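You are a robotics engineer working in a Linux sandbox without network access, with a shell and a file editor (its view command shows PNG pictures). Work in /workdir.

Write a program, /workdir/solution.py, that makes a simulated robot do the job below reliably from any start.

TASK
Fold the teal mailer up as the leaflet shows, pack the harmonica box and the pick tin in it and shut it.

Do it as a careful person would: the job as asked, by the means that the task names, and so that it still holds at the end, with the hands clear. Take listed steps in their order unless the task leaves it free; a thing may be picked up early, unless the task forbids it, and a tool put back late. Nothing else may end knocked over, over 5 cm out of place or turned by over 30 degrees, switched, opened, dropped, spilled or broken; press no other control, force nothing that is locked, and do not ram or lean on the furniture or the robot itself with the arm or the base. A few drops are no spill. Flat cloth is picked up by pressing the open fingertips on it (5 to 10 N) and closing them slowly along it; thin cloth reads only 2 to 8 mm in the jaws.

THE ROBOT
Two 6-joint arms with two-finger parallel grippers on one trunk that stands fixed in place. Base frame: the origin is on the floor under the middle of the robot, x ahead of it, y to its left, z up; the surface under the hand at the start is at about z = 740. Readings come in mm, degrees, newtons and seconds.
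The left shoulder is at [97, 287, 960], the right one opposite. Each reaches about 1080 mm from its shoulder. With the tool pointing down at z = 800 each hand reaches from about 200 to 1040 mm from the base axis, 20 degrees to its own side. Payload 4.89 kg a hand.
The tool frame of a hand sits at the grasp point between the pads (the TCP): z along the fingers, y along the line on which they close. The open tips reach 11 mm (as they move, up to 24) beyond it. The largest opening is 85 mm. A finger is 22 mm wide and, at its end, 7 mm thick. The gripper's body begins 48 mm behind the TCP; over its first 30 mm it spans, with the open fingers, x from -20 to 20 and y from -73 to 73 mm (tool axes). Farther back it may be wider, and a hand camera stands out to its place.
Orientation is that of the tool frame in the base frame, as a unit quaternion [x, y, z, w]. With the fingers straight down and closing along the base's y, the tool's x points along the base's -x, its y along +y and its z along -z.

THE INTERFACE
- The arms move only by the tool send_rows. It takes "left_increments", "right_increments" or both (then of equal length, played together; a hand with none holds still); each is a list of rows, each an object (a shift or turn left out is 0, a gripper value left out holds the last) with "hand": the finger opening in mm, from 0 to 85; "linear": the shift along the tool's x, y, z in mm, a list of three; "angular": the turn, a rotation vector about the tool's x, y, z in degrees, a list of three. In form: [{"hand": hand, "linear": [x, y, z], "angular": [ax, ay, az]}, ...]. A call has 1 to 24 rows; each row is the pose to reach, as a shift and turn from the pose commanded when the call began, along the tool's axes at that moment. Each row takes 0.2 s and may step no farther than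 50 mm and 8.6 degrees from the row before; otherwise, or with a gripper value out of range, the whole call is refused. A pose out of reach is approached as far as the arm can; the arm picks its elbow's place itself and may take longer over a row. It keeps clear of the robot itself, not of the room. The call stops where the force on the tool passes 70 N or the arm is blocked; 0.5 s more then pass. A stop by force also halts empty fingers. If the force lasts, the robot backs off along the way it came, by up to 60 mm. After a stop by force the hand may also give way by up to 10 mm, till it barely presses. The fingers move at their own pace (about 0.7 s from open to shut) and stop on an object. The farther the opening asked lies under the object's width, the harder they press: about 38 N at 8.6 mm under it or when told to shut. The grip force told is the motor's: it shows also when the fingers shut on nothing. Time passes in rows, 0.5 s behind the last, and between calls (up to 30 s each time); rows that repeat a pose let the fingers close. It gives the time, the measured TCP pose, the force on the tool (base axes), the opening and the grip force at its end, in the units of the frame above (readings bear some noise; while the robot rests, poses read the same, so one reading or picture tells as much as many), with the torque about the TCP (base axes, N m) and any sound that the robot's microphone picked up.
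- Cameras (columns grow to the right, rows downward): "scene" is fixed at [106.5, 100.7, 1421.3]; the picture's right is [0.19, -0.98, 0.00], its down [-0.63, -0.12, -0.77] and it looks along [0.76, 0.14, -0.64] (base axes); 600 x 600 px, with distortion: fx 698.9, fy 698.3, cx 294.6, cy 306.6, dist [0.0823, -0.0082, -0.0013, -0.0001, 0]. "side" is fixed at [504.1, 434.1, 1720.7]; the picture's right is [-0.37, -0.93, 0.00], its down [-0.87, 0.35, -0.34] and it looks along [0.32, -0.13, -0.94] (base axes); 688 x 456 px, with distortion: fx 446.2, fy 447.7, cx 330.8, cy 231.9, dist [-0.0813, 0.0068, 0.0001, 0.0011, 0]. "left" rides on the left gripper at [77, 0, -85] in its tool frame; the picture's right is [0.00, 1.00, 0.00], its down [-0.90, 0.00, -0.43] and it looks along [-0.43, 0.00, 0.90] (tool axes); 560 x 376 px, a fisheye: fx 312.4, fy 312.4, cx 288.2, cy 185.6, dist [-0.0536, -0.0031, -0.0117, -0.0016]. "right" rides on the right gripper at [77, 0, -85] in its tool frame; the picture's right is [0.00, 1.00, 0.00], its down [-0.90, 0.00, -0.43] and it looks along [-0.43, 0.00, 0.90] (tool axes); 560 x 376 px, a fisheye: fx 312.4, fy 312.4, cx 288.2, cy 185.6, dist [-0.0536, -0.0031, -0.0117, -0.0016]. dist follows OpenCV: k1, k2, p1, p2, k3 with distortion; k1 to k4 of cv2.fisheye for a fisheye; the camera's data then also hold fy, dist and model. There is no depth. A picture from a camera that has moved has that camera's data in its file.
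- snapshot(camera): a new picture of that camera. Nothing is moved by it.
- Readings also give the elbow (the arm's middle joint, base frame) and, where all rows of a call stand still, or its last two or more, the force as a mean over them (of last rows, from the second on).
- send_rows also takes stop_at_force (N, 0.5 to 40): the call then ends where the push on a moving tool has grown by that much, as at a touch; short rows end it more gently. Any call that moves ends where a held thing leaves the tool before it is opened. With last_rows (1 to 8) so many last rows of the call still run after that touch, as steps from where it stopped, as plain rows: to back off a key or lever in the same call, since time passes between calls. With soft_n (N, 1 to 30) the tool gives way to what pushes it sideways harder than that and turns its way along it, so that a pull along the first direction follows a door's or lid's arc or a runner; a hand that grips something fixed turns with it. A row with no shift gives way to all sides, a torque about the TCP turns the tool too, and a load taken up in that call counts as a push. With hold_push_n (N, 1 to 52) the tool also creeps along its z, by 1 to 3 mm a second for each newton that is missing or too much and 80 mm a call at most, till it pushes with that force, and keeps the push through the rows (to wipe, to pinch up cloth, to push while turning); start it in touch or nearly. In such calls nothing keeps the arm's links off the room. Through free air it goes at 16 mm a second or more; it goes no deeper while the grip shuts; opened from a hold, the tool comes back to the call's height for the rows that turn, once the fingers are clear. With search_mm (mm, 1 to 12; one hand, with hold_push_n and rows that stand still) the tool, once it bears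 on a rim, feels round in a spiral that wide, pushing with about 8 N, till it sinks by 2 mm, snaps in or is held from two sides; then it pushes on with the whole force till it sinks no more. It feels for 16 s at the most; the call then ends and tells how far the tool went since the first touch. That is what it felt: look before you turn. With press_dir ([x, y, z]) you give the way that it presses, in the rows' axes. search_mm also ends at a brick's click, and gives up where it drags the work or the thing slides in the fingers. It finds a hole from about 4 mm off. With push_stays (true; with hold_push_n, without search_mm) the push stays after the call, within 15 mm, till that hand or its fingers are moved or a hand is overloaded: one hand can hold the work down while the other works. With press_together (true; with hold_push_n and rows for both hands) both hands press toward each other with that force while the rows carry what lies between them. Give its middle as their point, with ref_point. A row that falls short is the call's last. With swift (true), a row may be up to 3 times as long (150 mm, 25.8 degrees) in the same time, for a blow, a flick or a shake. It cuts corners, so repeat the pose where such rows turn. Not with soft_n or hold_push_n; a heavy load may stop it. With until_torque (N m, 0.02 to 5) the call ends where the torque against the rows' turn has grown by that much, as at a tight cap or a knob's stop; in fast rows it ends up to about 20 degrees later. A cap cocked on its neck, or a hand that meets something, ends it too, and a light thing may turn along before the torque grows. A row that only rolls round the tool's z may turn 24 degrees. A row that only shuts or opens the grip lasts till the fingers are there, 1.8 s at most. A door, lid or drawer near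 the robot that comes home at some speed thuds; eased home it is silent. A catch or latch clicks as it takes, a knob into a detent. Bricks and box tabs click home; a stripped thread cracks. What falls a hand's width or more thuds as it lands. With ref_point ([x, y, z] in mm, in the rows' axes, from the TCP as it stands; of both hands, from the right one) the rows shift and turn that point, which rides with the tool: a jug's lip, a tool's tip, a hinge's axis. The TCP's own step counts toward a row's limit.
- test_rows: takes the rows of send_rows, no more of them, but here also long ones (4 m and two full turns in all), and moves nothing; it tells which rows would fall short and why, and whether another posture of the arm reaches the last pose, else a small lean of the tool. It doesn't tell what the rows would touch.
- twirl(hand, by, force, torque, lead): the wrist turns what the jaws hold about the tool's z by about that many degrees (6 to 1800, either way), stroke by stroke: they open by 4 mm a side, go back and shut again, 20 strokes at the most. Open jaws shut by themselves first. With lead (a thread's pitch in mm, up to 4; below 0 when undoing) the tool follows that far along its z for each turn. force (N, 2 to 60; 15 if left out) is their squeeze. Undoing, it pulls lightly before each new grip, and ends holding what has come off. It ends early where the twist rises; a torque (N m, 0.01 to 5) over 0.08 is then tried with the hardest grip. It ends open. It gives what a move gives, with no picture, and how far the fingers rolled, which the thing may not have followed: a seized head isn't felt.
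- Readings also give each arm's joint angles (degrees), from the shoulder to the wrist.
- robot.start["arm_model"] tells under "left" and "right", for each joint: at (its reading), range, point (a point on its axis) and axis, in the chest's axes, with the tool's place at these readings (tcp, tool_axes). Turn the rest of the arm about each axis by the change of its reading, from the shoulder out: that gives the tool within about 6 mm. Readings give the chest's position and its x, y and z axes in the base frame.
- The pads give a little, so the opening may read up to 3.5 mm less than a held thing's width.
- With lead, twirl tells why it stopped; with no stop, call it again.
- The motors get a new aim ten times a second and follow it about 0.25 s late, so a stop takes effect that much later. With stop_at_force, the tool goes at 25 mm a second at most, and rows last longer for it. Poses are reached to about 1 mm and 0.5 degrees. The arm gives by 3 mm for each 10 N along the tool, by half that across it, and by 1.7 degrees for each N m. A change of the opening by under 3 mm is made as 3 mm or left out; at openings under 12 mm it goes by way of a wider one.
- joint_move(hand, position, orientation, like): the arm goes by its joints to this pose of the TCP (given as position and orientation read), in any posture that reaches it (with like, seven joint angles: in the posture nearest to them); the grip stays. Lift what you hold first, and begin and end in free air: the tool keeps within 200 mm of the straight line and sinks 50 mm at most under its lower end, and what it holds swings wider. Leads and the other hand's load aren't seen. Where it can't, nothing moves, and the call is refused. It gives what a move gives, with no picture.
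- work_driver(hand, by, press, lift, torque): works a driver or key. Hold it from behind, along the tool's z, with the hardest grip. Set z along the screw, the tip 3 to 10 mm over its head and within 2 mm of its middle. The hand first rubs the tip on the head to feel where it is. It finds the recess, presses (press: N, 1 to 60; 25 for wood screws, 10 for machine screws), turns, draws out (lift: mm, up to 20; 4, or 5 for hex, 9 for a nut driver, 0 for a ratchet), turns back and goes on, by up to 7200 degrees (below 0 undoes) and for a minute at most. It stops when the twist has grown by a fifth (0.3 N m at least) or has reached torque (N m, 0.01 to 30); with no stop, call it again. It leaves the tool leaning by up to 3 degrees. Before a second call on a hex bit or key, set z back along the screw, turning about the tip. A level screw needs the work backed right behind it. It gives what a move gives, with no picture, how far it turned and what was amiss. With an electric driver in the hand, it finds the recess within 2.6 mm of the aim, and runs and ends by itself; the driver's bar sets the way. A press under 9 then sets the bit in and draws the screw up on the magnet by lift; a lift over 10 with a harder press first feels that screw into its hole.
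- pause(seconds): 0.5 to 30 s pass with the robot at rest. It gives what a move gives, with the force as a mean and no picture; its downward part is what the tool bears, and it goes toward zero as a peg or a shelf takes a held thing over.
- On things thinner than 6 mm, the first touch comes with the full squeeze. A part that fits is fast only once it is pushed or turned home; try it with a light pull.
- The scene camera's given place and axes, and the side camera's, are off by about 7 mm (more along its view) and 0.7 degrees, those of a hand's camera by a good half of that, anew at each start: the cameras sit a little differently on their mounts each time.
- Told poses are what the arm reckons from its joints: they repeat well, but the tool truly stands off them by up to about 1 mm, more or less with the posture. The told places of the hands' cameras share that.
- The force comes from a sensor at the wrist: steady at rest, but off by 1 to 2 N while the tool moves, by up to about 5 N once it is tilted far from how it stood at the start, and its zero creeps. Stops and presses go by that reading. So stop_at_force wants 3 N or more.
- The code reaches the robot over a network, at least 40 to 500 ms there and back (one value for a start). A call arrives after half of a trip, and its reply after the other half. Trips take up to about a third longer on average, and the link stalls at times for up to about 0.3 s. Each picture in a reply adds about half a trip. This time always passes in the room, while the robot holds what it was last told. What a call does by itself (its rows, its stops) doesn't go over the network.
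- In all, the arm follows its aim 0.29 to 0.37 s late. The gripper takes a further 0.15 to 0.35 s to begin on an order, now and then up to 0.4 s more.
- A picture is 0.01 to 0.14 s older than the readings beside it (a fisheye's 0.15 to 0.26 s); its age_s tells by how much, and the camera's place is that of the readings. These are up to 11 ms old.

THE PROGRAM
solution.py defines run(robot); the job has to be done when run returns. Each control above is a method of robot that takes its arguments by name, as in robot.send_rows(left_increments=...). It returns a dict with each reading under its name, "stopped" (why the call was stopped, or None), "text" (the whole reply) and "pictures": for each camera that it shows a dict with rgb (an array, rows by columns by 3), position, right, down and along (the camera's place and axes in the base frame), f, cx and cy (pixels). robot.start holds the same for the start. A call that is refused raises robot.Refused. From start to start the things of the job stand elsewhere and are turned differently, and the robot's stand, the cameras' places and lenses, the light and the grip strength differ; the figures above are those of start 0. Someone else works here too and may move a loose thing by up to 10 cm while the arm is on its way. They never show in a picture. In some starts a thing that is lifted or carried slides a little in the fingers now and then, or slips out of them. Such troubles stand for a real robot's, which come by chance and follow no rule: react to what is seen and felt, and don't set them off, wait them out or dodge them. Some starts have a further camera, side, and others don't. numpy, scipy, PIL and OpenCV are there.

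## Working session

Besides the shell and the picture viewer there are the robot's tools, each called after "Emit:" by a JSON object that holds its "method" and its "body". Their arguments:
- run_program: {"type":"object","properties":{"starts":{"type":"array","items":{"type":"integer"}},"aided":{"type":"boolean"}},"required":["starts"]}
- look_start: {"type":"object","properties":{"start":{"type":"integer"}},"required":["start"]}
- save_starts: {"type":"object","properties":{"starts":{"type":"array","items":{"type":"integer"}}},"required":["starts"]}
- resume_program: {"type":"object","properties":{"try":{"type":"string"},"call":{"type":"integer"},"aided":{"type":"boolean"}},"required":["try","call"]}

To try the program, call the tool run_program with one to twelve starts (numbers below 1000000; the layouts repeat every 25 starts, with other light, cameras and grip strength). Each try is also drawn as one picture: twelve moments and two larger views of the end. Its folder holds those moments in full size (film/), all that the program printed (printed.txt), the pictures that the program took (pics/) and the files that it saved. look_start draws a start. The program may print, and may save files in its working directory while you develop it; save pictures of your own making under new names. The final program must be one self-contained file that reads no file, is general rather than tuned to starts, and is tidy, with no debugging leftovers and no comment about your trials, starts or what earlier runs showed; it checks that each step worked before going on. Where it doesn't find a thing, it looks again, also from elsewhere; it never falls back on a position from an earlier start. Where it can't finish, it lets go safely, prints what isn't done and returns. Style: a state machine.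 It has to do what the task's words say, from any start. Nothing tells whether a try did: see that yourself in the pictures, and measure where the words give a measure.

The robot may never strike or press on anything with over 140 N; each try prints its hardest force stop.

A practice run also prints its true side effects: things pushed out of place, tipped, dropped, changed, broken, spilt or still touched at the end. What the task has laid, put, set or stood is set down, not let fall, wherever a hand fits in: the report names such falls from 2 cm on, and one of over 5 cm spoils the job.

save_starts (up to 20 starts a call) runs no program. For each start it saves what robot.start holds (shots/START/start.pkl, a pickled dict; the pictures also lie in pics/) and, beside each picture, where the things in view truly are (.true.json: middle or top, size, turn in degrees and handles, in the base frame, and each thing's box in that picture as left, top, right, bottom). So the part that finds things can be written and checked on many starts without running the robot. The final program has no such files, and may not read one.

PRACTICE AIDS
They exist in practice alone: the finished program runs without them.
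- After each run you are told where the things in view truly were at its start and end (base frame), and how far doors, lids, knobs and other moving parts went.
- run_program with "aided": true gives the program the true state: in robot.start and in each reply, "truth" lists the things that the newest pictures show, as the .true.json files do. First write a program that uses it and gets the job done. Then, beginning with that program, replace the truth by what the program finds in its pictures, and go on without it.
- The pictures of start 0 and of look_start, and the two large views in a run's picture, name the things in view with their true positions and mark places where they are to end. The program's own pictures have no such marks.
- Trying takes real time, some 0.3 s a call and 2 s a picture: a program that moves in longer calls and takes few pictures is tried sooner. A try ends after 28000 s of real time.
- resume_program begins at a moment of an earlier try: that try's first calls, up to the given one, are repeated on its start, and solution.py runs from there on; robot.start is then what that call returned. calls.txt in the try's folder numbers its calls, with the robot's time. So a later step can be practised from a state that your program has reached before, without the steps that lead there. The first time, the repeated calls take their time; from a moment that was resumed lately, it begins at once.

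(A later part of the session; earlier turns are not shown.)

Emit:
{"method": "run_program", "body": {"starts": [0,25,2], "aided": true}}

```text
start 0: the program ran to its end; ended at 148 s after 75 calls; force stops 1, the hardest at 70 N; side effects: none; picture: runs/009_start0/film.png
truly, at the start (base frame, mm): teal mailer middle [787.0, 253.0, 741.0], turned -124.0 degrees; harmonica box middle [992.0, 518.0, 750.0], turned -100.0 degrees; teal mailer inside top [791.0, 251.0, 743.0], turned -124.0 degrees; pick tin middle [580.0, 46.0, 748.0], turned 59.0 degrees; yellow patch plug middle [689.0, -103.0, 747.0], turned -43.0 degrees; teal mailer front wall middle [725.0, 295.0, 741.0], turned to 0.0 degrees (shut 90.0, open 0.0); teal mailer right inner wall middle [687.0, 103.0, 741.0], turned to -0.0 degrees (shut 90.0, open 0.0); teal mailer left front ear middle [781.0, 378.0, 741.0], turned to -0.0 degrees (shut 90.0, open 0.0); yellow patch plug middle [717.0, -131.0, 747.0], turned -43.0 degrees; yellow patch lead middle [616.0, -205.0, 743.0]; teal mailer right front ear middle [670.0, 212.0, 741.0], turned to -0.0 degrees (shut 90.0, open 0.0); teal mailer right wall top middle [705.0, 130.0, 741.0], turned to -0.0 degrees (shut 90.0, open 0.0); blue patch plug middle [746.0, -159.0, 747.0], turned -43.0 degrees; teal mailer right outer wall middle [724.0, 159.0, 741.0], turned to -0.0 degrees (shut 90.0, open 0.0); teal mailer left outer wall middle [851.0, 348.0, 741.0], turned to -0.0 degrees (shut 90.0, open 0.0); blue patch lead middle [673.0, -261.0, 743.0]
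truly, at the end (base frame, mm): teal mailer middle [776.0, 210.0, 767.0], turned -81.0 degrees; harmonica box middle [992.0, 518.0, 750.0], turned -100.0 degrees; teal mailer inside top [780.0, 211.0, 766.0], turned -81.0 degrees; pick tin middle [510.0, -116.0, 748.0], turned 45.0 degrees; teal mailer left front ear middle [735.0, 298.0, 824.0], turned to 47.6 degrees (shut 90.0, open 0.0); teal mailer right front ear middle [766.0, 123.0, 824.0], turned to 74.9 degrees (shut 90.0, open 0.0); teal mailer front wall middle [735.0, 204.0, 823.0], turned to 47.8 degrees (shut 90.0, open 0.0); teal mailer right outer wall middle [805.0, 110.0, 786.0], turned to 49.9 degrees (shut 90.0, open 0.0); teal mailer right wall top middle [822.0, 94.0, 808.0], turned to 57.2 degrees (shut 90.0, open 0.0); teal mailer right inner wall middle [829.0, 121.0, 825.0], turned to 38.6 degrees (shut 90.0, open 0.0); teal mailer left outer wall middle [759.0, 323.0, 768.0], turned to 0.2 degrees (shut 90.0, open 0.0); teal mailer left wall top middle [754.0, 357.0, 768.0], turned to 0.7 degrees (shut 90.0, open 0.0); teal mailer left inner wall middle [750.0, 389.0, 769.0], turned to 0.5 degrees (shut 90.0, open 0.0); teal mailer left back ear middle [828.0, 313.0, 756.0], turned to 44.7 degrees (shut 90.0, open 0.0); teal mailer right back ear middle [856.0, 130.0, 758.0], turned to 54.3 degrees (shut 90.0, open 0.0); yellow patch plug middle [689.0, -103.0, 747.0], turned 135.0 degrees
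truly, parts that move: teal mailer front wall turns from 90 (shut) to 0 (open) degrees: 0 at the start, -0.1 to 94 on the way, 47.8 at the end; teal mailer right inner wall turns from 90 (shut) to 0 (open) degrees: -0 at the start, -1 to 73 on the way, 38.6 at the end; teal mailer left front ear turns from 90 (shut) to 0 (open) degrees: -0 at the start, -0 to 97.8 on the way, 47.6 at the end; teal mailer right front ear turns from 90 (shut) to 0 (open) degrees: -0 at the start, -0 to 137.4 on the way, 74.9 at the end; teal mailer right wall top turns from 90 (shut) to 0 (open) degrees: -0 at the start, -0.6 to 98.4 on the way, 57.2 at the end; teal mailer right outer wall turns from 90 (shut) to 0 (open) degrees: -0 at the start, -18.7 to 90.4 on the way, 49.9 at the end; teal mailer left outer wall turns from 90 (shut) to 0 (open) degrees: -0 at the start, -0 to 2.1 on the way, 0.2 at the end; teal mailer back wall turns from 90 (shut) to 0 (open) degrees: -0 at the start, -0 to 91.9 on the way, 34.6 at the end
88 lbe=1 low=0 l=-1 rbe=88 rfe=89 riw=57 row=89 rwt2=98
pinched t=86 box[9.5 3.3 1. ] y-1.0 t0 FL[15.3  3.2  8.8] FR[-21.1  -2.5   4.8] w3.3/8.9 bw=37 fw=88 lbe=1 low=1 rbe=88 rfe=89 riw=64 row=89 rwt2=98
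opened t=88 box[5.6 3.9 1. ] y0.0 t0 FL[3.8 0.8 9.1] FR[-2.   0.2  1.8] w3.3/40.3 bw=37 fw=88 lbe=1 low=1 l=-1 rbe=89 rfe=89 riw=62 row=89 rwt2=98
away t=90 box[4.6 4.  2. ] y0.0 t0 FL[1.6 1.  8.6] FR[ 0.  -0.5  1.7] w3.3/40.3 bw=37 fw=88 lbe=1 low=1 rbe=54 rfe=84 riw=36 row=49 rwt2=58
R holds t=96 box[6.1 0.8 1. ] y-2.0 t0 FL[ 0.3 -8.2 10.4] FR[-4.5 12.9 21.6] w4.1/34.0 bw=36 fw=87 lbe=1 low=1 rbe=63 rfe=136 riw=72 row=60 rwt2=47
front ear t=106 box[6.1 0.8 1. ] y-3.0 t0 FL[-2.2 -0.2 -0.7] FR[-1.1 -5.2 20.7] w0.0/34.8 bw=36 fw=86 lbe=1 lfe=98 low=1 rbe=63 rfe=132 riw=71 row=59 rwt2=48
back ear t=111 box[7.3 1.6 1. ] y-3.0 t0 FL[-1.3  1.1 -0.5] FR[-0.9 -3.1 20.7] w0.0/34.8 fw=86 lbe=91 lfe=48 llw=1 low=1 rbe=63 rfe=132 riw=71 row=60 rwt2=48
lifted t=115 box[13.2  0.6 13. ] y-6.0 t14 FL[-0.1 -0.3  0.8] FR[-0.6  0.8  2.1] w0.0/34.4 bw=34 fw=44 lbe=45 lfe=48 low=1 rbe=54 rfe=75 riw=39 row=51 rwt2=58
stopped: stopped in row 7 (right hand): the held thing left the tool; the comma []
side up t=120 box[ 4.1 51.7 20. ] y-4.0 t23 FL[-0.4 -0.3  0.1] FR[-0.7  0.2  2.7] w0.0/0.0 bw=33 fw=43 lbe=45 lfe=48 liw=0 lwt2=1 rbe=54 rfe=75 riw=39 row=50 rwt2=57
wall up t=122 box[-0.7 72.7 27. ] y0.0 t33 FL[-1.  -0.4 -0.5] FR[-0.  -0.2  2.3] w0.0/0.0 bw=34 fw=45 lbe=45 lfe=48 liw=0 lwt2=1 rbe=54 rfe=75 riw=39 row=50 rwt2=57
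roll60 t=124 box[-0.7 72.7 27. ] y0.0 t33 FL[-0.  -0.1 -0.2] FR[ 0.  -0.4  2.1] w0.0/0.0 bw=34 fw=45 lbe=45 lfe=48 liw=0 lwt2=1 rbe=54 rfe=75 riw=39 row=50 rwt2=57
down t=132 box[-0.4 74.7 27. ] y0.0 t34 FL[ 0.3 -0.4  1.2] FR[ 0.3 -0.8  2.5] w54.8/0.0 bw=35 fw=48 lbe=45 lfe=48 liw=0 lwt2=1 rbe=54 rfe=75 riw=39 row=50 rwt2=57
pinched t=141 box[-0.4 74.7 27. ] y0.0 t34 FL[ 0.7 -0.1  0.3] FR[ 0.4 -0.4  2.3] w5.9/0.0 bw=35 fw=48 lbe=45 lfe=48 liw=0 lwt2=1 rbe=54 rfe=75 riw=39 row=50 rwt2=57
opened t=143 box[-0.4 74.7 27. ] y0.0 t34 FL[-0.9  0.2  0.1] FR[ 0.3 -0.5  2.3] w40.0/0.0 bw=35 fw=48 lbe=45 lfe=48 liw=0 lwt2=1 rbe=54 rfe=75 riw=39 row=50 rwt2=57
away t=145 box[-0.4 74.7 27. ] y0.0 t34 FL[ 0.2 -0.4 -0.3] FR[-0.1  0.1  2.7] w40.0/0.0 bw=35 fw=48 lfe=48 liw=0 lwt2=1 rbe=54 rfe=75 riw=39 row=50 rwt2=57
free t=148 box[-0.4 74.7 27. ] y0.0 t34 FL[ 0.5  0.1 -0.2] FR[-0.9 -0.3  2.3] w40.0/60.3 fw=48 lbe=45 lfe=48 liw=0 lwt2=1 rbe=54 rfe=75 riw=39 row=50 rwt2=57

start 25: the program ran to its end; ended at 99 s after 37 calls; force stops 0; side effects: mo mailer is still touched; picture: runs/009_start25/film.png
truly, at the start (base frame, mm): teal mailer middle [787.0, 253.0, 741.0], turned -124.0 degrees; harmonica box middle [992.0, 518.0, 750.0], turned -100.0 degrees; teal mailer inside top [791.0, 251.0, 743.0], turned -124.0 degrees; pick tin middle [580.0, 46.0, 748.0], turned 59.0 degrees; yellow patch plug middle [689.0, -103.0, 747.0], turned -43.0 degrees; yellow patch plug middle [717.0, -131.0, 747.0], turned -43.0 degrees; blue patch plug middle [746.0, -159.0, 747.0], turned -43.0 degrees; yellow patch lead middle [616.0, -205.0, 743.0]; blue patch plug middle [774.0, -188.0, 747.0], turned -43.0 degrees; blue patch lead middle [673.0, -261.0, 743.0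]; teal mailer right inner wall middle [687.0, 103.0, 741.0], turned to -0.0 degrees (shut 90.0, open 0.0); purple patch plug middle [802.0, -216.0, 747.0], turned -43.0 degrees; teal mailer right wall top middle [705.0, 130.0, 741.0], turned to -0.0 degrees (shut 90.0, open 0.0); purple patch plug middle [830.0, -244.0, 747.0], turned -43.0 degrees; purple patch lead middle [730.0, -318.0, 743.0]; teal mailer right outer wall middle [724.0, 159.0, 741.0], turned to -0.0 degrees (shut 90.0, open 0.0)
truly, at the end (base frame, mm): teal mailer middle [661.0, 202.0, 741.0], turned -140.0 degrees; harmonica box middle [992.0, 518.0, 750.0], turned -100.0 degrees; teal mailer inside top [663.0, 199.0, 743.0], turned -140.0 degrees; pick tin middle [511.0, -116.0, 748.0], turned 45.0 degrees; teal mailer right outer wall middle [573.0, 129.0, 741.0], turned to -0.0 degrees (shut 90.0, open 0.0); teal mailer right back ear middle [627.0, 86.0, 760.0], turned to 0.5 degrees (shut 90.0, open 0.0); teal mailer front wall middle [631.0, 238.0, 772.0], turned to 87.9 degrees (shut 90.0, open 0.0); teal mailer right front ear middle [551.0, 181.0, 770.0], turned to -20.8 degrees (shut 90.0, open 0.0); teal mailer back wall middle [705.0, 149.0, 761.0], turned to 39.6 degrees (shut 90.0, open 0.0); teal mailer right wall top middle [547.0, 108.0, 742.0], turned to 0.8 degrees (shut 90.0, open 0.0); teal mailer right inner wall middle [522.0, 87.0, 742.0], turned to 0.7 degrees (shut 90.0, open 0.0); teal mailer left front ear middle [702.0, 306.0, 770.0], turned to -20.8 degrees (shut 90.0, open 0.0); teal mailer right lid wing middle [669.0, 45.0, 808.0], turned to 0.1 degrees (shut 90.0, open 0.0); teal mailer lid middle [741.0, 105.0, 808.0], turned to 0.1 degrees (shut 90.0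, open 0.0); teal mailer left outer wall middle [749.0, 275.0, 742.0], turned to 0.4 degrees (shut 90.0, open 0.0); teal mailer left back ear middle [781.0, 213.0, 760.0], turned to 0.6 degrees (shut 90.0, open 0.0)
truly, parts that move: teal mailer right inner wall turns from 90 (shut) to 0 (open) degrees: -0 at the start, -0 to 1 on the way, 0.7 at the end; teal mailer right wall top turns from 90 (shut) to 0 (open) degrees: -0 at the start, -0 to 1.2 on the way, 0.8 at the end; teal mailer right outer wall turns from 90 (shut) to 0 (open) degrees: -0 at the start, -22.1 to 2.3 on the way, -0 at the end; teal mailer back wall turns from 90 (shut) to 0 (open) degrees: -0 at the start, -0 to 95.7 on the way, 39.6 at the end; teal mailer right front ear turns from 90 (shut) to 0 (open) degrees: -0 at the start, -46.5 to 0.1 on the way, -20.8 at the end; teal mailer lid turns from 90 (shut) to 0 (open) degrees: -0 at the start, -0 to 0.6 on the way, 0.1 at the end; teal mailer right back ear turns from 90 (shut) to 0 (open) degrees: 0 at the start, 0 to 0.5 on the way, 0.5 at the end; teal mailer left back ear turns from 90 (shut) to 0 (open) degrees: 0 at the start, 0 to 0.6 on the way, 0.6 at the end
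dragged t=17 box[-41.7  25.3   2. ] y9.0 t0 FL[-0.3  0.6 -0.1] FR[ 0.1 -0.5 -0.4] w85.2/60.0 
variant B
pinched t=25 box[ 0. -0.  2.] y0.0 t0 FL[ -3.8 -19.6   4.4] FR[ 2.2  0.  -0.2] w2.8/0.0 lfe=0
back t=32 box[ 2.2 54.8 47. ] y-1.0 t96 FL[-5.5 -2.1 11.1] FR[ 4.9  4.8 11.2] w2.8/0.0 bw=96 fw=5 lfe=0 low=1 row=-22
down t=40 box[4.5 5.7 8. ] y0.0 t0 FL[ 6.4 -1.3 33.9] FR[ 2.6  0.  -0.2] w2.8/0.0 bw=41 fw=-1 lbe=1 lfe=0 low=0 row=-4 rwt2=0
front t=45 box[2.4 1.8 1. ] y0.0 t0 FL[-0.1  2.3 12. ] FR[ 2.3 -0.2 -0.5] w3.2/0.0 bw=40 fw=99 lbe=1 lfe=0 low=0 rbe=0 rwt2=1
let go t=53 box[2.4 1.8 1. ] y0.0 t0 FL[ 1.  -1.   1.4] FR[ 5.7 -0.2  9.6] w30.0/0.0 bw=40 fw=53 lfe=0 low=0 rbe=0 riw=1 rwt2=1
front150 t=58 box[1.8 2.6 1. ] y-1.0 t0 FL[ 0.4 -5.1  9.6] FR[3.4 0.7 8.6] w0.0/0.0 bw=40 fw=140 lbe=1 lfe=-10 rbe=0 rfe=-10 riw=1 rwt2=1
rest t=60 box[1.8 2.6 1. ] y-1.0 t0 FL[0.1 0.5 0.5] FR[3.8 0.3 9. ] w0.0/0.0 bw=40 fw=72 lfe=-1 rbe=0 rfe=-1 riw=1 rwt2=1
front165 t=63 box[-0.4 10.8  1. ] y-4.0 t0 FL[  0.2 -12.1  19.7] FR[3.3 2.5 7.4] w0.0/0.0 bw=40 fw=148 lbe=1 lfe=-29 low=1 rbe=0 rfe=-29 riw=1 rwt2=1
rest t=66 box[-0.4 10.8  1. ] y-4.0 t0 FL[0.9 0.1 1. ] FR[4.2 2.1 8.2] w0.0/0.0 bw=40 fw=78 lfe=-13 low=1 rbe=0 rfe=-13 riw=1 rwt2=1
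front178 t=68 box[-1.9 19.6  1. ] y-9.0 t0 FL[  2.6 -15.9  28.6] FR[2.5 2.8 6.3] w0.0/0.0 bw=40 fw=152 lbe=1 lfe=-46 low=1 rbe=0 rfe=-46 riw=1 rwt2=1
rest t=71 box[-1.9 19.6  1. ] y-9.0 t0 FL[0.2 0.5 1.4] FR[3.8 1.6 8.5] w0.0/0.0 bw=40 fw=83 lbe=1 lfe=-20 low=1 rbe=0 rfe=-20 riw=1 rwt2=1
front186 t=74 box[-3.2 24.9  1. ] y-12.0 t0 FL[  6.3 -18.4  37.1] FR[1.5 3.6 5.8] w0.0/0.0 bw=40 fw=150 lbe=1 lfe=-43 rbe=0 rfe=-43 riw=1 rwt2=1
rest t=77 box[-3.2 24.9  1. ] y-12.0 t0 FL[0.2 0.3 1.2] FR[3.8 1.9 8.2] w0.0/0.0 bw=40 fw=86 lbe=1 lfe=-20 rbe=0 rfe=-20 riw=1 rwt2=1
front186 t=80 box[-4.  29.3  1. ] y-14.0 t0 FL[  8.7 -18.6  35. ] FR[1.5 3.2 6.1] w0.0/0.0 bw=40 fw=149 lbe=1 lfe=-38 rbe=0 rfe=-38 riw=1 rwt2=1
rest t=92 box[-4.  29.3  1. ] y-14.0 t0 FL[0.4 0.  0.6] FR[3.1 2.1 8.4] w0.0/0.0 bw=40 fw=88 lbe=1 lfe=-21 rbe=0 rfe=-21 riw=1 rwt2=1
rest later t=98 box[-4.  29.3  1. ] y-14.0 t0 FL[0.5 0.2 0.9] FR[3.2 1.9 8.4] w0.0/0.0 bw=40 fw=88 lbe=1 lfe=-21 rbe=0 rfe=-21 riw=1 rwt2=1

start 2: the program ran to its end; ended at 132 s after 75 calls; force stops 0; side effects: none; picture: runs/009_start2/film.png
truly, at the start (base frame, mm): teal mailer middle [767.0, 331.0, 741.0], turned -128.0 degrees; harmonica box middle [1040.0, 521.0, 750.0], turned 9.0 degrees; teal mailer inside top [770.0, 329.0, 743.0], turned -128.0 degrees; pick tin middle [592.0, 90.0, 748.0], turned 23.0 degrees; yellow patch plug middle [654.0, -68.0, 747.0], turned -43.0 degrees; yellow patch plug middle [682.0, -96.0, 747.0], turned -43.0 degrees; yellow patch lead middle [581.0, -169.0, 743.0]; blue patch plug middle [710.0, -124.0, 747.0], turned -43.0 degrees; teal mailer right inner wall middle [655.0, 189.0, 741.0], turned to -0.0 degrees (shut 90.0, open 0.0); blue patch plug middle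 [739.0, -152.0, 747.0], turned -43.0 degrees; blue patch lead middle [637.0, -225.0, 743.0]; teal mailer right wall top middle [676.0, 215.0, 741.0], turned to -0.0 degrees (shut 90.0, open 0.0); purple patch plug middle [767.0, -181.0, 747.0], turned -43.0 degrees; teal mailer right outer wall middle [697.0, 242.0, 741.0], turned to -0.0 degrees (shut 90.0, open 0.0); teal mailer right front ear middle [647.0, 299.0, 741.0], turned to -0.0 degrees (shut 90.0, open 0.0); teal mailer right back ear middle [764.0, 207.0, 741.0], turned to 0.0 degrees (shut 90.0, open 0.0)
truly, at the end (base frame, mm): teal mailer middle [702.0, 247.0, 741.0], turned -83.0 degrees; harmonica box middle [1040.0, 521.0, 750.0], turned 9.0 degrees; teal mailer inside top [706.0, 247.0, 743.0], turned -83.0 degrees; pick tin middle [477.0, -81.0, 748.0], turned 45.0 degrees; teal mailer right front ear middle [659.0, 162.0, 775.0], turned to 94.1 degrees (shut 90.0, open 0.0); teal mailer right inner wall middle [715.0, 149.0, 812.0], turned to 36.5 degrees (shut 90.0, open 0.0); teal mailer right wall top middle [718.0, 125.0, 790.0], turned to 57.2 degrees (shut 90.0, open 0.0); teal mailer front wall middle [635.0, 238.0, 762.0], turned to 42.5 degrees (shut 90.0, open 0.0); teal mailer right outer wall middle [715.0, 144.0, 764.0], turned to 48.2 degrees (shut 90.0, open 0.0); teal mailer left front ear middle [636.0, 330.0, 773.0], turned to 57.4 degrees (shut 90.0, open 0.0); teal mailer left outer wall middle [688.0, 360.0, 742.0], turned to 0.0 degrees (shut 90.0, open 0.0); teal mailer right back ear middle [773.0, 163.0, 771.0], turned to 52.7 degrees (shut 90.0, open 0.0); teal mailer left wall top middle [684.0, 393.0, 742.0], turned to 0.0 degrees (shut 90.0, open 0.0); teal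 mailer left back ear middle [756.0, 353.0, 762.0], turned to 10.6 degrees (shut 90.0, open 0.0); teal mailer left inner wall middle [680.0, 426.0, 742.0], turned to 0.0 degrees (shut 90.0, open 0.0); teal mailer left lid wing middle [819.0, 356.0, 804.0], turned to 0.6 degrees (shut 90.0, open 0.0)
truly, parts that move: teal mailer right inner wall turns from 90 (shut) to 0 (open) degrees: -0 at the start, -0 to 63 on the way, 36.5 at the end; teal mailer right wall top turns from 90 (shut) to 0 (open) degrees: -0 at the start, -0 to 98.7 on the way, 57.2 at the end; teal mailer right outer wall turns from 90 (shut) to 0 (open) degrees: -0 at the start, -22.2 to 90.4 on the way, 48.2 at the end; teal mailer right front ear turns from 90 (shut) to 0 (open) degrees: -0 at the start, -0 to 161.2 on the way, 94.1 at the end; teal mailer right back ear turns from 90 (shut) to 0 (open) degrees: 0 at the start, -4.1 to 103.1 on the way, 52.7 at the end; teal mailer back wall turns from 90 (shut) to 0 (open) degrees: -0 at the start, -0 to 97.5 on the way, 36.8 at the end; teal mailer lid turns from 90 (shut) to 0 (open) degrees: -0 at the start, -0.7 to 0.8 on the way, -0.7 at the end; teal mailer left back ear turns from 90 (shut) to 0 (open) degrees: 0 at the start, -4.3 to 28.5 on the way, 10.6 at the end
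2 -0.4  3.4] FR[-3.   0.2  3.7] w3.1/54.7 bw=38 fw=89 lbe=1 rbe=89 rfe=89 riw=62 row=89 rwt2=99
pinched t=75 box[ 6.8 -0.9  1. ] y-2.0 t0 FL[21.1  3.9  3.9] FR[-25.9  -3.7   6.2] w3.1/10.1 bw=38 fw=89 lbe=1 rbe=88 rfe=89 riw=63 row=89 rwt2=98
opened t=77 box[ 1.7 -1.2  1. ] y-1.0 t0 FL[ 7.4 -0.   4.6] FR[-5.8 -0.6  1.8] w3.1/39.6 bw=38 fw=89 lbe=1 rbe=89 rfe=89 riw=63 row=89 rwt2=98
away t=79 box[-1.3 -0.8  1. ] y0.0 t0 FL[-0.4 -1.2  3.2] FR[-1.   1.1 -0.2] w3.1/40.1 bw=38 fw=89 lbe=1 rbe=52 rfe=84 riw=36 row=47 rwt2=57
R holds t=88 box[-0.5 -2.9  1. ] y-1.0 t0 FL[-0.8 -3.8  4. ] FR[-1.4  7.4 13.2] w3.1/34.8 bw=38 fw=90 lbe=1 rbe=61 rfe=146 riw=62 row=57 rwt2=57
front ear t=97 box[-1.   1.2  1. ] y-3.0 t0 FL[-1.1 -0.6 -0.7] FR[-2.3 -0.5 17.5] w0.0/32.4 bw=38 fw=89 lbe=1 lfe=115 rbe=62 rfe=152 riw=62 row=58 rwt2=57
stopped: stopped in row 3 (right hand): the held thing left the tool; the comma []
back ear t=102 box[3.  0.6 1. ] y-3.0 t0 FL[-0.4 -0.4 -1.4] FR[0.8 1.  2. ] w0.0/32.4 fw=89 lbe=28 lfe=58 llw=1 rbe=62 rfe=161 riw=53 row=58 rwt2=66
stopped: stopped in row 6 (right hand): the held thing left the tool; the comma []
lifted t=104 box[ 0.4 18.2  2. ] y-1.0 t0 FL[ 1.  -1.   0.1] FR[-0.6  0.1  0.2] w0.0/21.6 fw=48 lbe=11 lfe=58 llw=1 rbe=54 rfe=94 riw=37 row=49 rwt2=58
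side up t=110 box[ 0.8 35.3  7. ] y-2.0 t7 FL[ 0.1 -0.3 -0.3] FR[-0.  -0.3  4.1] w0.0/5.3 fw=37 lbe=11 lfe=58 llw=1 rbe=53 rfe=94 riw=37 row=49 rwt2=57
wall up t=111 box[ 0.5 54.5  6. ] y-2.0 t6 FL[ 0.1 -1.2 -0.2] FR[-0.4  1.3  0.6] w0.0/0.0 bw=37 fw=34 lbe=11 lfe=58 rbe=53 rfe=94 riw=37 row=48 rwt2=57
roll60 t=113 box[ 0.3 53.5  6. ] y-2.0 t6 FL[-1.1 -0.5  0.2] FR[0.1 0.7 0.8] w0.0/0.0 bw=37 fw=34 lbe=11 lfe=58 rbe=53 rfe=94 riw=37 row=48 rwt2=57
down t=119 box[-0.7 53.7  6. ] y-1.0 t6 FL[ 0.3 -0.6 -0.4] FR[-0.6  1.3  0.9] w54.7/0.0 bw=37 fw=34 lbe=11 lfe=58 rbe=53 rfe=94 riw=37 row=48 rwt2=57
pinched t=126 box[-0.7 53.7  7. ] y-1.0 t6 FL[ 0.2 -0.  -0.1] FR[-0.7  1.   0.7] w6.0/0.0 bw=37 fw=34 lbe=11 lfe=58 rbe=53 rfe=94 riw=37 row=48 rwt2=57
opened t=128 box[-0.7 53.7  6. ] y-1.0 t6 FL[ 0.1 -0.6  0.1] FR[-0.8  1.7  0.8] w40.1/0.0 bw=37 fw=34 lbe=11 lfe=58 rbe=53 rfe=94 riw=37 row=48 rwt2=57
away t=130 box[-0.7 53.7  6. ] y-2.0 t6 FL[ 0.2 -0.7 -0.2] FR[-0.4  0.8  1.1] w40.1/0.0 bw=37 fw=35 lbe=11 lfe=57 rbe=53 rfe=94 riw=37 row=48 rwt2=57
free t=132 box[-0.5 54.7  1. ] y-1.0 t0 FL[-0.1 -0.6 -0.2] FR[-0.2  1.4 -0.3] w40.1/60.5 fw=42 lbe=11 lfe=57 llw=1 rbe=53 rfe=94 riw=36 row=48 rwt2=57
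```

```bash
cd /workdir; for s in 0 2; do grep -v '^[a-z_]*:' runs/009_start$s/log.txt | grep ' t=' | head -36 | cut -c1-190; echo; done
```

```text
press t=13 box[0. 0. 1.] y0.0 t0 FL[ 1.3 -3.5 10. ] FR[ 0.  -0.2 -0.3] w85.5/59.9 
dragged t=17 box[-47.4  29.5   2. ] y9.0 t0 FL[ 0.4 -0.2 -0.6] FR[-0.  -0.1  0.1] w85.1/59.9 
at wall t=23 box[ 0. -0.  2.] y0.0 t0 FL[-10.  -26.2  -5.1] FR[-0.7 -0.   4. ] w31.4/0.0 
pinched t=25 box[ 0. -0.  2.] y0.0 t0 FL[-10.2 -27.7  -1. ] FR[-0.7 -0.6  3.9] w3.3/0.0 
pressed t=26 box[ 0. -0.  1.] y0.0 t0 FL[ -9.1 -27.6  -1.5] FR[ 0.2 -0.7 14.3] w3.3/0.0 
45 t=29 box[ 3.7 18.7 32. ] y0.0 t41 FL[-5.8 -7.9  3. ] FR[ 1.7  4.3 15.2] w3.3/0.0 bw=41 fw=4 low=2 row=2
back t=32 box[ 3.8 55.9 47. ] y-2.0 t92 FL[-1.7 -3.  18.2] FR[ 1.   4.2 14. ] w3.7/0.0 bw=92 fw=10 low=1 row=-19
58 t=35 box[ 4.2 26.5 39. ] y-1.0 t55 FL[-5.5 -5.1  8.6] FR[ 4.   0.8 15.5] w3.3/0.0 bw=54 fw=3 low=2 l=1
R off t=37 box[ 4.9 30.7 38. ] y0.0 t51 FL[-0.  -0.5  1.1] FR[-0.7 -0.6  3.5] w3.3/0.0 bw=50 fw=7 lbe=1 low=1 row=-3
down t=40 box[6.3 8.3 6. ] y-1.0 t5 FL[ 0.2 -1.   0.8] FR[-0.6 -0.5  3.7] w3.0/0.0 bw=38 fw=1 lbe=1 low=1 riw=0 row=-2 rwt2=1
front t=44 box[2.5 6.8 1. ] y0.0 t0 FL[ 2.5  4.8 18.2] FR[-0.7 -0.4  3.7] w3.7/0.0 bw=38 fw=91 lbe=1 llw=1 low=1 riw=1
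moved t=46 box[2.3 2.4 2. ] y0.0 t0 FL[-3.8  1.1  8.3] FR[-0.8  0.3  3.7] w3.3/0.0 bw=36 fw=94 lbe=1 llw=1 l=-1
front ear t=52 box[1.6 4.5 1. ] y1.0 t0 FL[-4.6  1.6  8. ] FR[1.4 0.4 3.6] w3.3/0.0 bw=36 fw=94 lbe=1 low=1 rfe=118 riw=0 rwt2=1
off t=53 box[2.5 3.4 1. ] y1.0 t0 FL[-3.3  0.8  8.7] FR[-1.1  0.3  3.8] w3.3/0.0 bw=36 fw=94 lbe=1 low=1 rfe=117 riw=0 rwt2=1
behind t=55 box[-0.7  2.8  1. ] y2.0 t0 FL[-8.8 -4.   7.8] FR[13.4  5.7  8.5] w3.3/0.0 bw=28 fw=94 lbe=1 low=1 rbe=-3 rfe=117 riw=0 rwt2=1
back ear t=57 box[1.5 3.5 1. ] y1.0 t0 FL[-4.  -1.4  8.4] FR[1.4 0.7 4.2] w3.3/0.0 bw=40 fw=94 lbe=1 low=1 rbe=108 rfe=116 riw=0 rwt2=1
lifted t=60 box[ 3.1  1.2 19. ] y1.0 t18 FL[-0.3 -0.5 -1.4] FR[-0.5  0.8  9.4] w3.0/0.0 fw=42 low=1 rfe=67 riw=0 row=-2 rwt2=1
under t=62 box[-3.3 -0.8 18. ] y0.0 t17 FL[-14.8  -3.8  -0.5] FR[14.2  3.9  3.9] w3.3/0.0 fw=44 low=1 rfe=67 riw=-1 row=8 rwt2=-1
30 t=63 box[2.8 5.3 2. ] y1.0 t0 FL[-1.9 -1.2  7.2] FR[0.6 0.1 3.2] w3.3/0.0 fw=59 lbe=1 low=0 rbe=54 rfe=67 riw=8 row=26 rwt2=9
side up t=65 box[2.8 5.3 1. ] y1.0 t0 FL[-1.  -1.1  6.4] FR[ 1.1 -0.4  2.6] w3.3/0.0 fw=59 lbe=1 low=0 rbe=87 rfe=88 riw=7 row=87 rwt2=8
wall up t=67 box[3.8 5.2 1. ] y0.0 t0 FL[0.3 1.8 8.6] FR[ 0.7 -0.4  2.7] w3.3/0.0 bw=37 fw=88 lbe=1 low=0 rbe=88 rfe=89 riw=6 row=88 rwt2=6
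roll60 t=69 box[3.8 5.2 1. ] y0.0 t0 FL[0.8 1.7 8.3] FR[ 1.8 -0.1  2.3] w3.3/0.0 bw=37 fw=88 lbe=1 low=0 rbe=90 rfe=90 riw=13 row=90 rwt2=47
open30 t=71 box[3.8 5.2 1. ] y0.0 t0 FL[0.3 1.6 8.7] FR[ 1.  -0.2  2. ] w3.3/30.0 bw=37 fw=88 lbe=1 low=0 rbe=90 rfe=90 riw=12 row=90 rwt2=52
flat t=72 box[3.8 5.2 1. ] y0.0 t0 FL[0.5 3.3 8.1] FR[0.8 0.2 1.9] w3.3/30.0 bw=37 fw=88 lbe=1 low=0 l=-1 rbe=90 rfe=90 riw=10 row=90 rwt2=68
open55 t=74 box[3.8 5.2 1. ] y0.0 t0 FL[0.7 2.8 8.5] FR[0.8 0.1 1.8] w3.3/55.1 bw=37 fw=88 lbe=1 low=0 l=-1 rbe=84 rfe=88 riw=10 row=84 rwt2=80
down t=77 box[3.8 5.2 1. ] y0.0 t0 FL[0.4 2.6 8.6] FR[-0.8  0.   1.9] w3.3/54.8 bw=37 fw=88 lbe=1 low=0 l=-1 rbe=88 rfe=89 riw=57 row=89 rwt2=98
pinch45 t=78 box[3.8 5.2 1. ] y0.0 t0 FL[0.5 2.  8.2] FR[-2.3  0.2 -0.2] w3.3/44.4 bw=37 fw=88 lbe=1 low=0 l=-1 rbe=88 rfe=89 riw=62 row=89 rwt2=98
pinch35 t=80 box[4.6 4.  1. ] y0.0 t0 FL[2.2 0.3 9. ] FR[-5.   1.1  0.7] w3.3/35.1 bw=37 fw=88 lbe=1 low=1 l=-1 rbe=88 rfe=89 riw=64 row=89 rwt2=98
pinch25 t=82 box[6.6 3.7 1. ] y0.0 t0 FL[6.3 1.1 8.9] FR[-11.2  -1.6   2.4] w3.3/24.8 bw=37 fw=88 lbe=1 low=1 l=-1 rbe=88 rfe=89 riw=64 row=89 rwt2=98
pinch15 t=84 box[7.6 3.6 1. ] y-1.0 t0 FL[10.5  2.7  8.9] FR[-16.1  -1.8   5. ] w3.3/13.7 bw=37 fw=88 lbe=1 low=1 rbe=88 rfe=89 riw=64 row=89 rwt2=98
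pinch6 t=86 box[9.5 3.3 1. ] y-1.0 t0 FL[15.3  3.2  8.8] FR[-21.1  -2.5   4.8] w3.3/8.9 bw=37 fw=88 lbe=1 low=1 rbe=88 rfe=89 riw=64 row=89 rwt2=98
pinched t=86 box[9.5 3.3 1. ] y-1.0 t0 FL[15.3  3.2  8.8] FR[-21.1  -2.5   4.8] w3.3/8.9 bw=37 fw=88 lbe=1 low=1 rbe=88 rfe=89 riw=64 row=89 rwt2=98
opened t=88 box[5.6 3.9 1. ] y0.0 t0 FL[3.8 0.8 9.1] FR[-2.   0.2  1.8] w3.3/40.3 bw=37 fw=88 lbe=1 low=1 l=-1 rbe=89 rfe=89 riw=62 row=89 rwt2=98
away t=90 box[4.6 4.  2. ] y0.0 t0 FL[1.6 1.  8.6] FR[ 0.  -0.5  1.7] w3.3/40.3 bw=37 fw=88 lbe=1 low=1 rbe=54 rfe=84 riw=36 row=49 rwt2=58
R holds t=96 box[6.1 0.8 1. ] y-2.0 t0 FL[ 0.3 -8.2 10.4] FR[-4.5 12.9 21.6] w4.1/34.0 bw=36 fw=87 lbe=1 low=1 rbe=63 rfe=136 riw=72 row=60 rwt2=47
front ear t=106 box[6.1 0.8 1. ] y-3.0 t0 FL[-2.2 -0.2 -0.7] FR[-1.1 -5.2 20.7] w0.0/34.8 bw=36 fw=86 lbe=1 lfe=98 low=1 rbe=63 rfe=132 riw=71 row=59 rwt2=48

press t=12 box[0. 0. 1.] y0.0 t0 FL[ 2.3 -3.9 13.2] FR[ 0.1 -0.4 -0.8] w85.7/60.0 
dragged t=16 box[-38.9  10.6   2. ] y8.0 t0 FL[ 0.3 -0.1 -0.9] FR[ 0.2 -0.4 -0.1] w85.2/60.0 lbe=1
at wall t=21 box[0. 0. 2.] y0.0 t0 FL[ 1.9 -1.4  0.4] FR[-1.4  0.3  0.4] w30.5/0.0 
pinched t=22 box[0. 0. 2.] y0.0 t0 FL[ 2.  -1.7  1.1] FR[-1.6  0.8  0.6] w2.9/0.0 
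pressed t=24 box[0. 0. 2.] y0.0 t0 FL[ 0.8 -1.   2. ] FR[ 0.6 -0.6 11. ] w2.9/0.0 
45 t=26 box[-0.2 13.6 34. ] y0.0 t44 FL[-0.7 -2.9 -1.1] FR[ 0.3  0.1 11.8] w3.1/0.0 bw=43 fw=2 l=1 row=0
back t=29 box[-1.1 53.  47. ] y-1.0 t97 FL[-0.8 -3.1  7.1] FR[-1.6  2.5 11.7] w2.9/0.0 bw=98 fw=3 l=1 row=-22
58 t=31 box[-0.5 22.2 40. ] y-1.0 t57 FL[-0.8  0.1  2.4] FR[ 1.5  1.2 11. ] w3.1/0.0 bw=56 fw=1 low=1 l=1
R off t=33 box[ 1.1 23.4 40. ] y0.0 t55 FL[ 0.9 -0.1  0.2] FR[-1.5  0.8  0. ] w3.1/0.0 bw=54 fw=3 lbe=1 low=1 row=-5
down t=36 box[-0.6  0.8  2. ] y0.0 t0 FL[ 2.  -2.3  2.4] FR[-1.   1.   0.2] w3.1/0.0 bw=40 lbe=1 rwt2=0
front t=39 box[-0.8 -0.6  2. ] y0.0 t0 FL[ 0.5 -0.9  6.9] FR[-1.1  0.7  0.4] w3.1/0.0 bw=40 fw=94 lbe=1 llw=1 low=1 row=-1
moved t=41 box[-1.1  0.2  2. ] y0.0 t0 FL[-1.5  0.2  4.3] FR[-0.1  1.7  0.4] w3.1/0.0 bw=39 fw=94 lbe=1 llw=1
front ear t=47 box[-4.8  2.7  1. ] y2.0 t0 FL[-5.9  1.   3.4] FR[ 8.1  1.4 -0.2] w3.6/0.0 bw=39 fw=94 lbe=1 rfe=96 riw=1 rwt2=1
off t=48 box[-2.   1.3  2. ] y1.0 t0 FL[-1.5 -0.4  4.9] FR[-0.6  2.   0.2] w3.1/0.0 bw=39 fw=94 lbe=1 rfe=96 riw=1 rwt2=1
behind t=50 box[-4.2 -0.4  2. ] y1.0 t0 FL[-7.6 -5.7  5.7] FR[11.5  8.3  4.3] w3.1/0.0 bw=35 fw=94 lbe=1 rbe=-4 rfe=96 riw=1 rwt2=1
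back ear t=52 box[-3.   1.5  2. ] y1.0 t0 FL[-3.  -2.   4.7] FR[1.1 2.3 0.2] w3.1/0.0 bw=49 fw=94 lbe=1 rbe=103 rfe=95 riw=1 rwt2=1
lifted t=54 box[-0.5 -2.9 20. ] y0.0 t19 FL[-0.2 -1.2  0.2] FR[-0.1  0.8  4.9] w2.9/0.0 fw=41 rfe=54 riw=1 row=-3 rwt2=1
under t=56 box[-4.8 -4.3 20. ] y0.0 t18 FL[-7.8 -3.6  0.7] FR[ 7.6  4.4 -0.3] w3.1/0.0 fw=43 rfe=54 riw=7 row=-0 rwt2=7
30 t=57 box[-2.1  0.3  2. ] y0.0 t0 FL[-1.1 -1.9  2.8] FR[1.2 2.6 0. ] w3.1/0.0 fw=60 lbe=1 rbe=51 rfe=54 riw=10 row=23 rwt2=10
side up t=59 box[-2.1  0.3  1. ] y1.0 t0 FL[-0.6 -2.2  3.5] FR[0.6 1.  0.7] w2.9/0.0 bw=38 fw=59 lbe=1 rbe=84 rfe=86 riw=8 row=83 rwt2=9
wall up t=60 box[-1.   1.2  1. ] y0.0 t0 FL[-0.   0.4  3.5] FR[0.7 0.9 0.5] w2.9/0.0 bw=38 fw=89 lbe=1 rbe=85 rfe=89 riw=6 row=85 rwt2=7
roll60 t=62 box[-2.   1.3  1. ] y0.0 t0 FL[ 0.4 -0.1  4.5] FR[0.4 1.6 2.6] w2.9/0.0 bw=38 fw=89 lbe=1 rbe=90 rfe=90 riw=13 row=90 rwt2=43
open30 t=64 box[-2.   1.3  1. ] y0.0 t0 FL[-0.4  0.1  4.4] FR[1.3 0.5 1.3] w2.9/29.5 bw=38 fw=89 lbe=1 rbe=90 rfe=90 riw=12 row=90 rwt2=50
flat t=65 box[-1.1  0.2  1. ] y0.0 t0 FL[2.3 1.2 3.1] FR[-0.  -0.9  1.9] w2.9/30.0 bw=38 fw=89 lbe=1 rbe=87 rfe=89 riw=11 row=88 rwt2=70
open55 t=66 box[-2.1  0.3  1. ] y0.0 t0 FL[ 0.7 -0.7  3.3] FR[0.5 0.  1.4] w3.1/55.2 bw=38 fw=89 lbe=1 rbe=87 rfe=89 riw=10 row=87 rwt2=75
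down t=68 box[-2.1  0.3  1. ] y0.0 t0 FL[ 1.2 -0.4  3.4] FR[-3.   0.2  3.7] w3.1/54.7 bw=38 fw=89 lbe=1 rbe=89 rfe=89 riw=62 row=89 rwt2=99
pinch45 t=69 box[-1.1  0.2  1. ] y0.0 t0 FL[2.  0.  3.3] FR[-3.8 -0.9  3.2] w3.1/45.1 bw=38 fw=89 lbe=1 rbe=89 rfe=89 riw=63 row=89 rwt2=98
pinch35 t=71 box[ 0.9 -0.1  1. ] y-1.0 t0 FL[7.2 0.3 3.5] FR[-7.4 -2.3  4. ] w3.1/35.3 bw=38 fw=89 lbe=1 rbe=89 rfe=89 riw=63 row=89 rwt2=98
pinch25 t=72 box[ 2.8 -0.4  1. ] y-1.0 t0 FL[11.3  1.1  3.7] FR[-13.8  -2.    4.4] w3.1/23.5 bw=38 fw=89 rbe=89 rfe=89 riw=63 row=89 rwt2=98
pinch15 t=74 box[ 4.8 -0.6  1. ] y-1.0 t0 FL[14.2  1.2  4. ] FR[-17.9  -2.7   6. ] w3.1/12.7 bw=38 fw=89 lbe=1 rbe=88 rfe=89 riw=63 row=89 rwt2=98
pinch6 t=75 box[ 6.8 -0.9  1. ] y-2.0 t0 FL[21.1  3.9  3.9] FR[-25.9  -3.7   6.2] w3.1/10.1 bw=38 fw=89 lbe=1 rbe=88 rfe=89 riw=63 row=89 rwt2=98
pinched t=75 box[ 6.8 -0.9  1. ] y-2.0 t0 FL[21.1  3.9  3.9] FR[-25.9  -3.7   6.2] w3.1/10.1 bw=38 fw=89 lbe=1 rbe=88 rfe=89 riw=63 row=89 rwt2=98
opened t=77 box[ 1.7 -1.2  1. ] y-1.0 t0 FL[ 7.4 -0.   4.6] FR[-5.8 -0.6  1.8] w3.1/39.6 bw=38 fw=89 lbe=1 rbe=89 rfe=89 riw=63 row=89 rwt2=98
away t=79 box[-1.3 -0.8  1. ] y0.0 t0 FL[-0.4 -1.2  3.2] FR[-1.   1.1 -0.2] w3.1/40.1 bw=38 fw=89 lbe=1 rbe=52 rfe=84 riw=36 row=47 rwt2=57
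R holds t=88 box[-0.5 -2.9  1. ] y-1.0 t0 FL[-0.8 -3.8  4. ] FR[-1.4  7.4 13.2] w3.1/34.8 bw=38 fw=90 lbe=1 rbe=61 rfe=146 riw=62 row=57 rwt2=57
front ear t=97 box[-1.   1.2  1. ] y-3.0 t0 FL[-1.1 -0.6 -0.7] FR[-2.3 -0.5 17.5] w0.0/32.4 bw=38 fw=89 lbe=1 lfe=115 rbe=62 rfe=152 riw=62 row=58 rwt2=57
```

View /workdir/runs/009_start2/film.png

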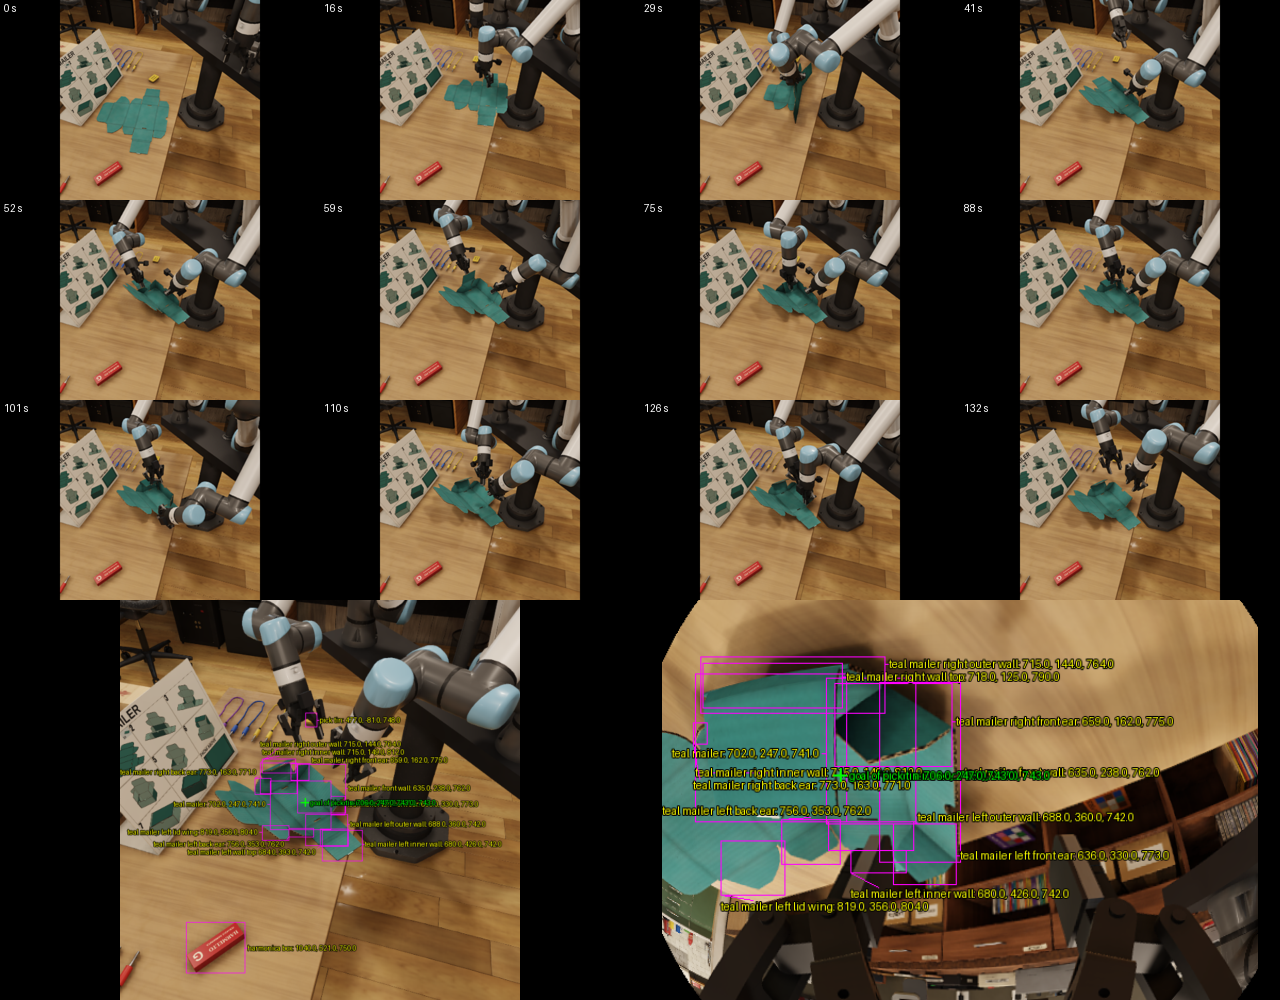

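```bash
cd /workdir && ls runs/009_start2/pics runs/009_start2/film; python3 - <<'E'
import cv2,glob,numpy as np
fs=sorted(glob.glob('runs/009_start2/pics/*_scene.png'))[1:4]+sorted(glob.glob('runs/009_start0/pics/*_scene.png'))[1:4]
ims=[cv2.imread(f) for f in fs]; print([i.shape for i in ims])
ims=[cv2.resize(i,(620,620)) for i in ims]
cv2.imwrite('tmp/a.png',np.vstack([np.hstack(ims[:3]),np.hstack(ims[3:])]))
E
```

```text
runs/009_start2/film:
00_0s.png
01_16s.png
02_29s.png
03_41s.png
04_52s.png
05_59s.png
06_75s.png
07_88s.png
08_101s.png
09_110s.png
10_126s.png
11_132s.png

runs/009_start2/pics:
000_left.json
000_left.png
000_right.json
000_right.png
000_scene.json
000_scene.png
000_side.json
000_side.png
011_left.json
011_left.png
019_scene.json
019_scene.png
039_scene.json
039_scene.png
053_scene.json
053_scene.png
074_scene.json
074_scene.png
088_scene.json
088_scene.png
093_scene.json
093_scene.png
[(600, 600, 3), (600, 600, 3), (600, 600, 3), (600, 600, 3), (600, 600, 3), (600, 600, 3)]
```

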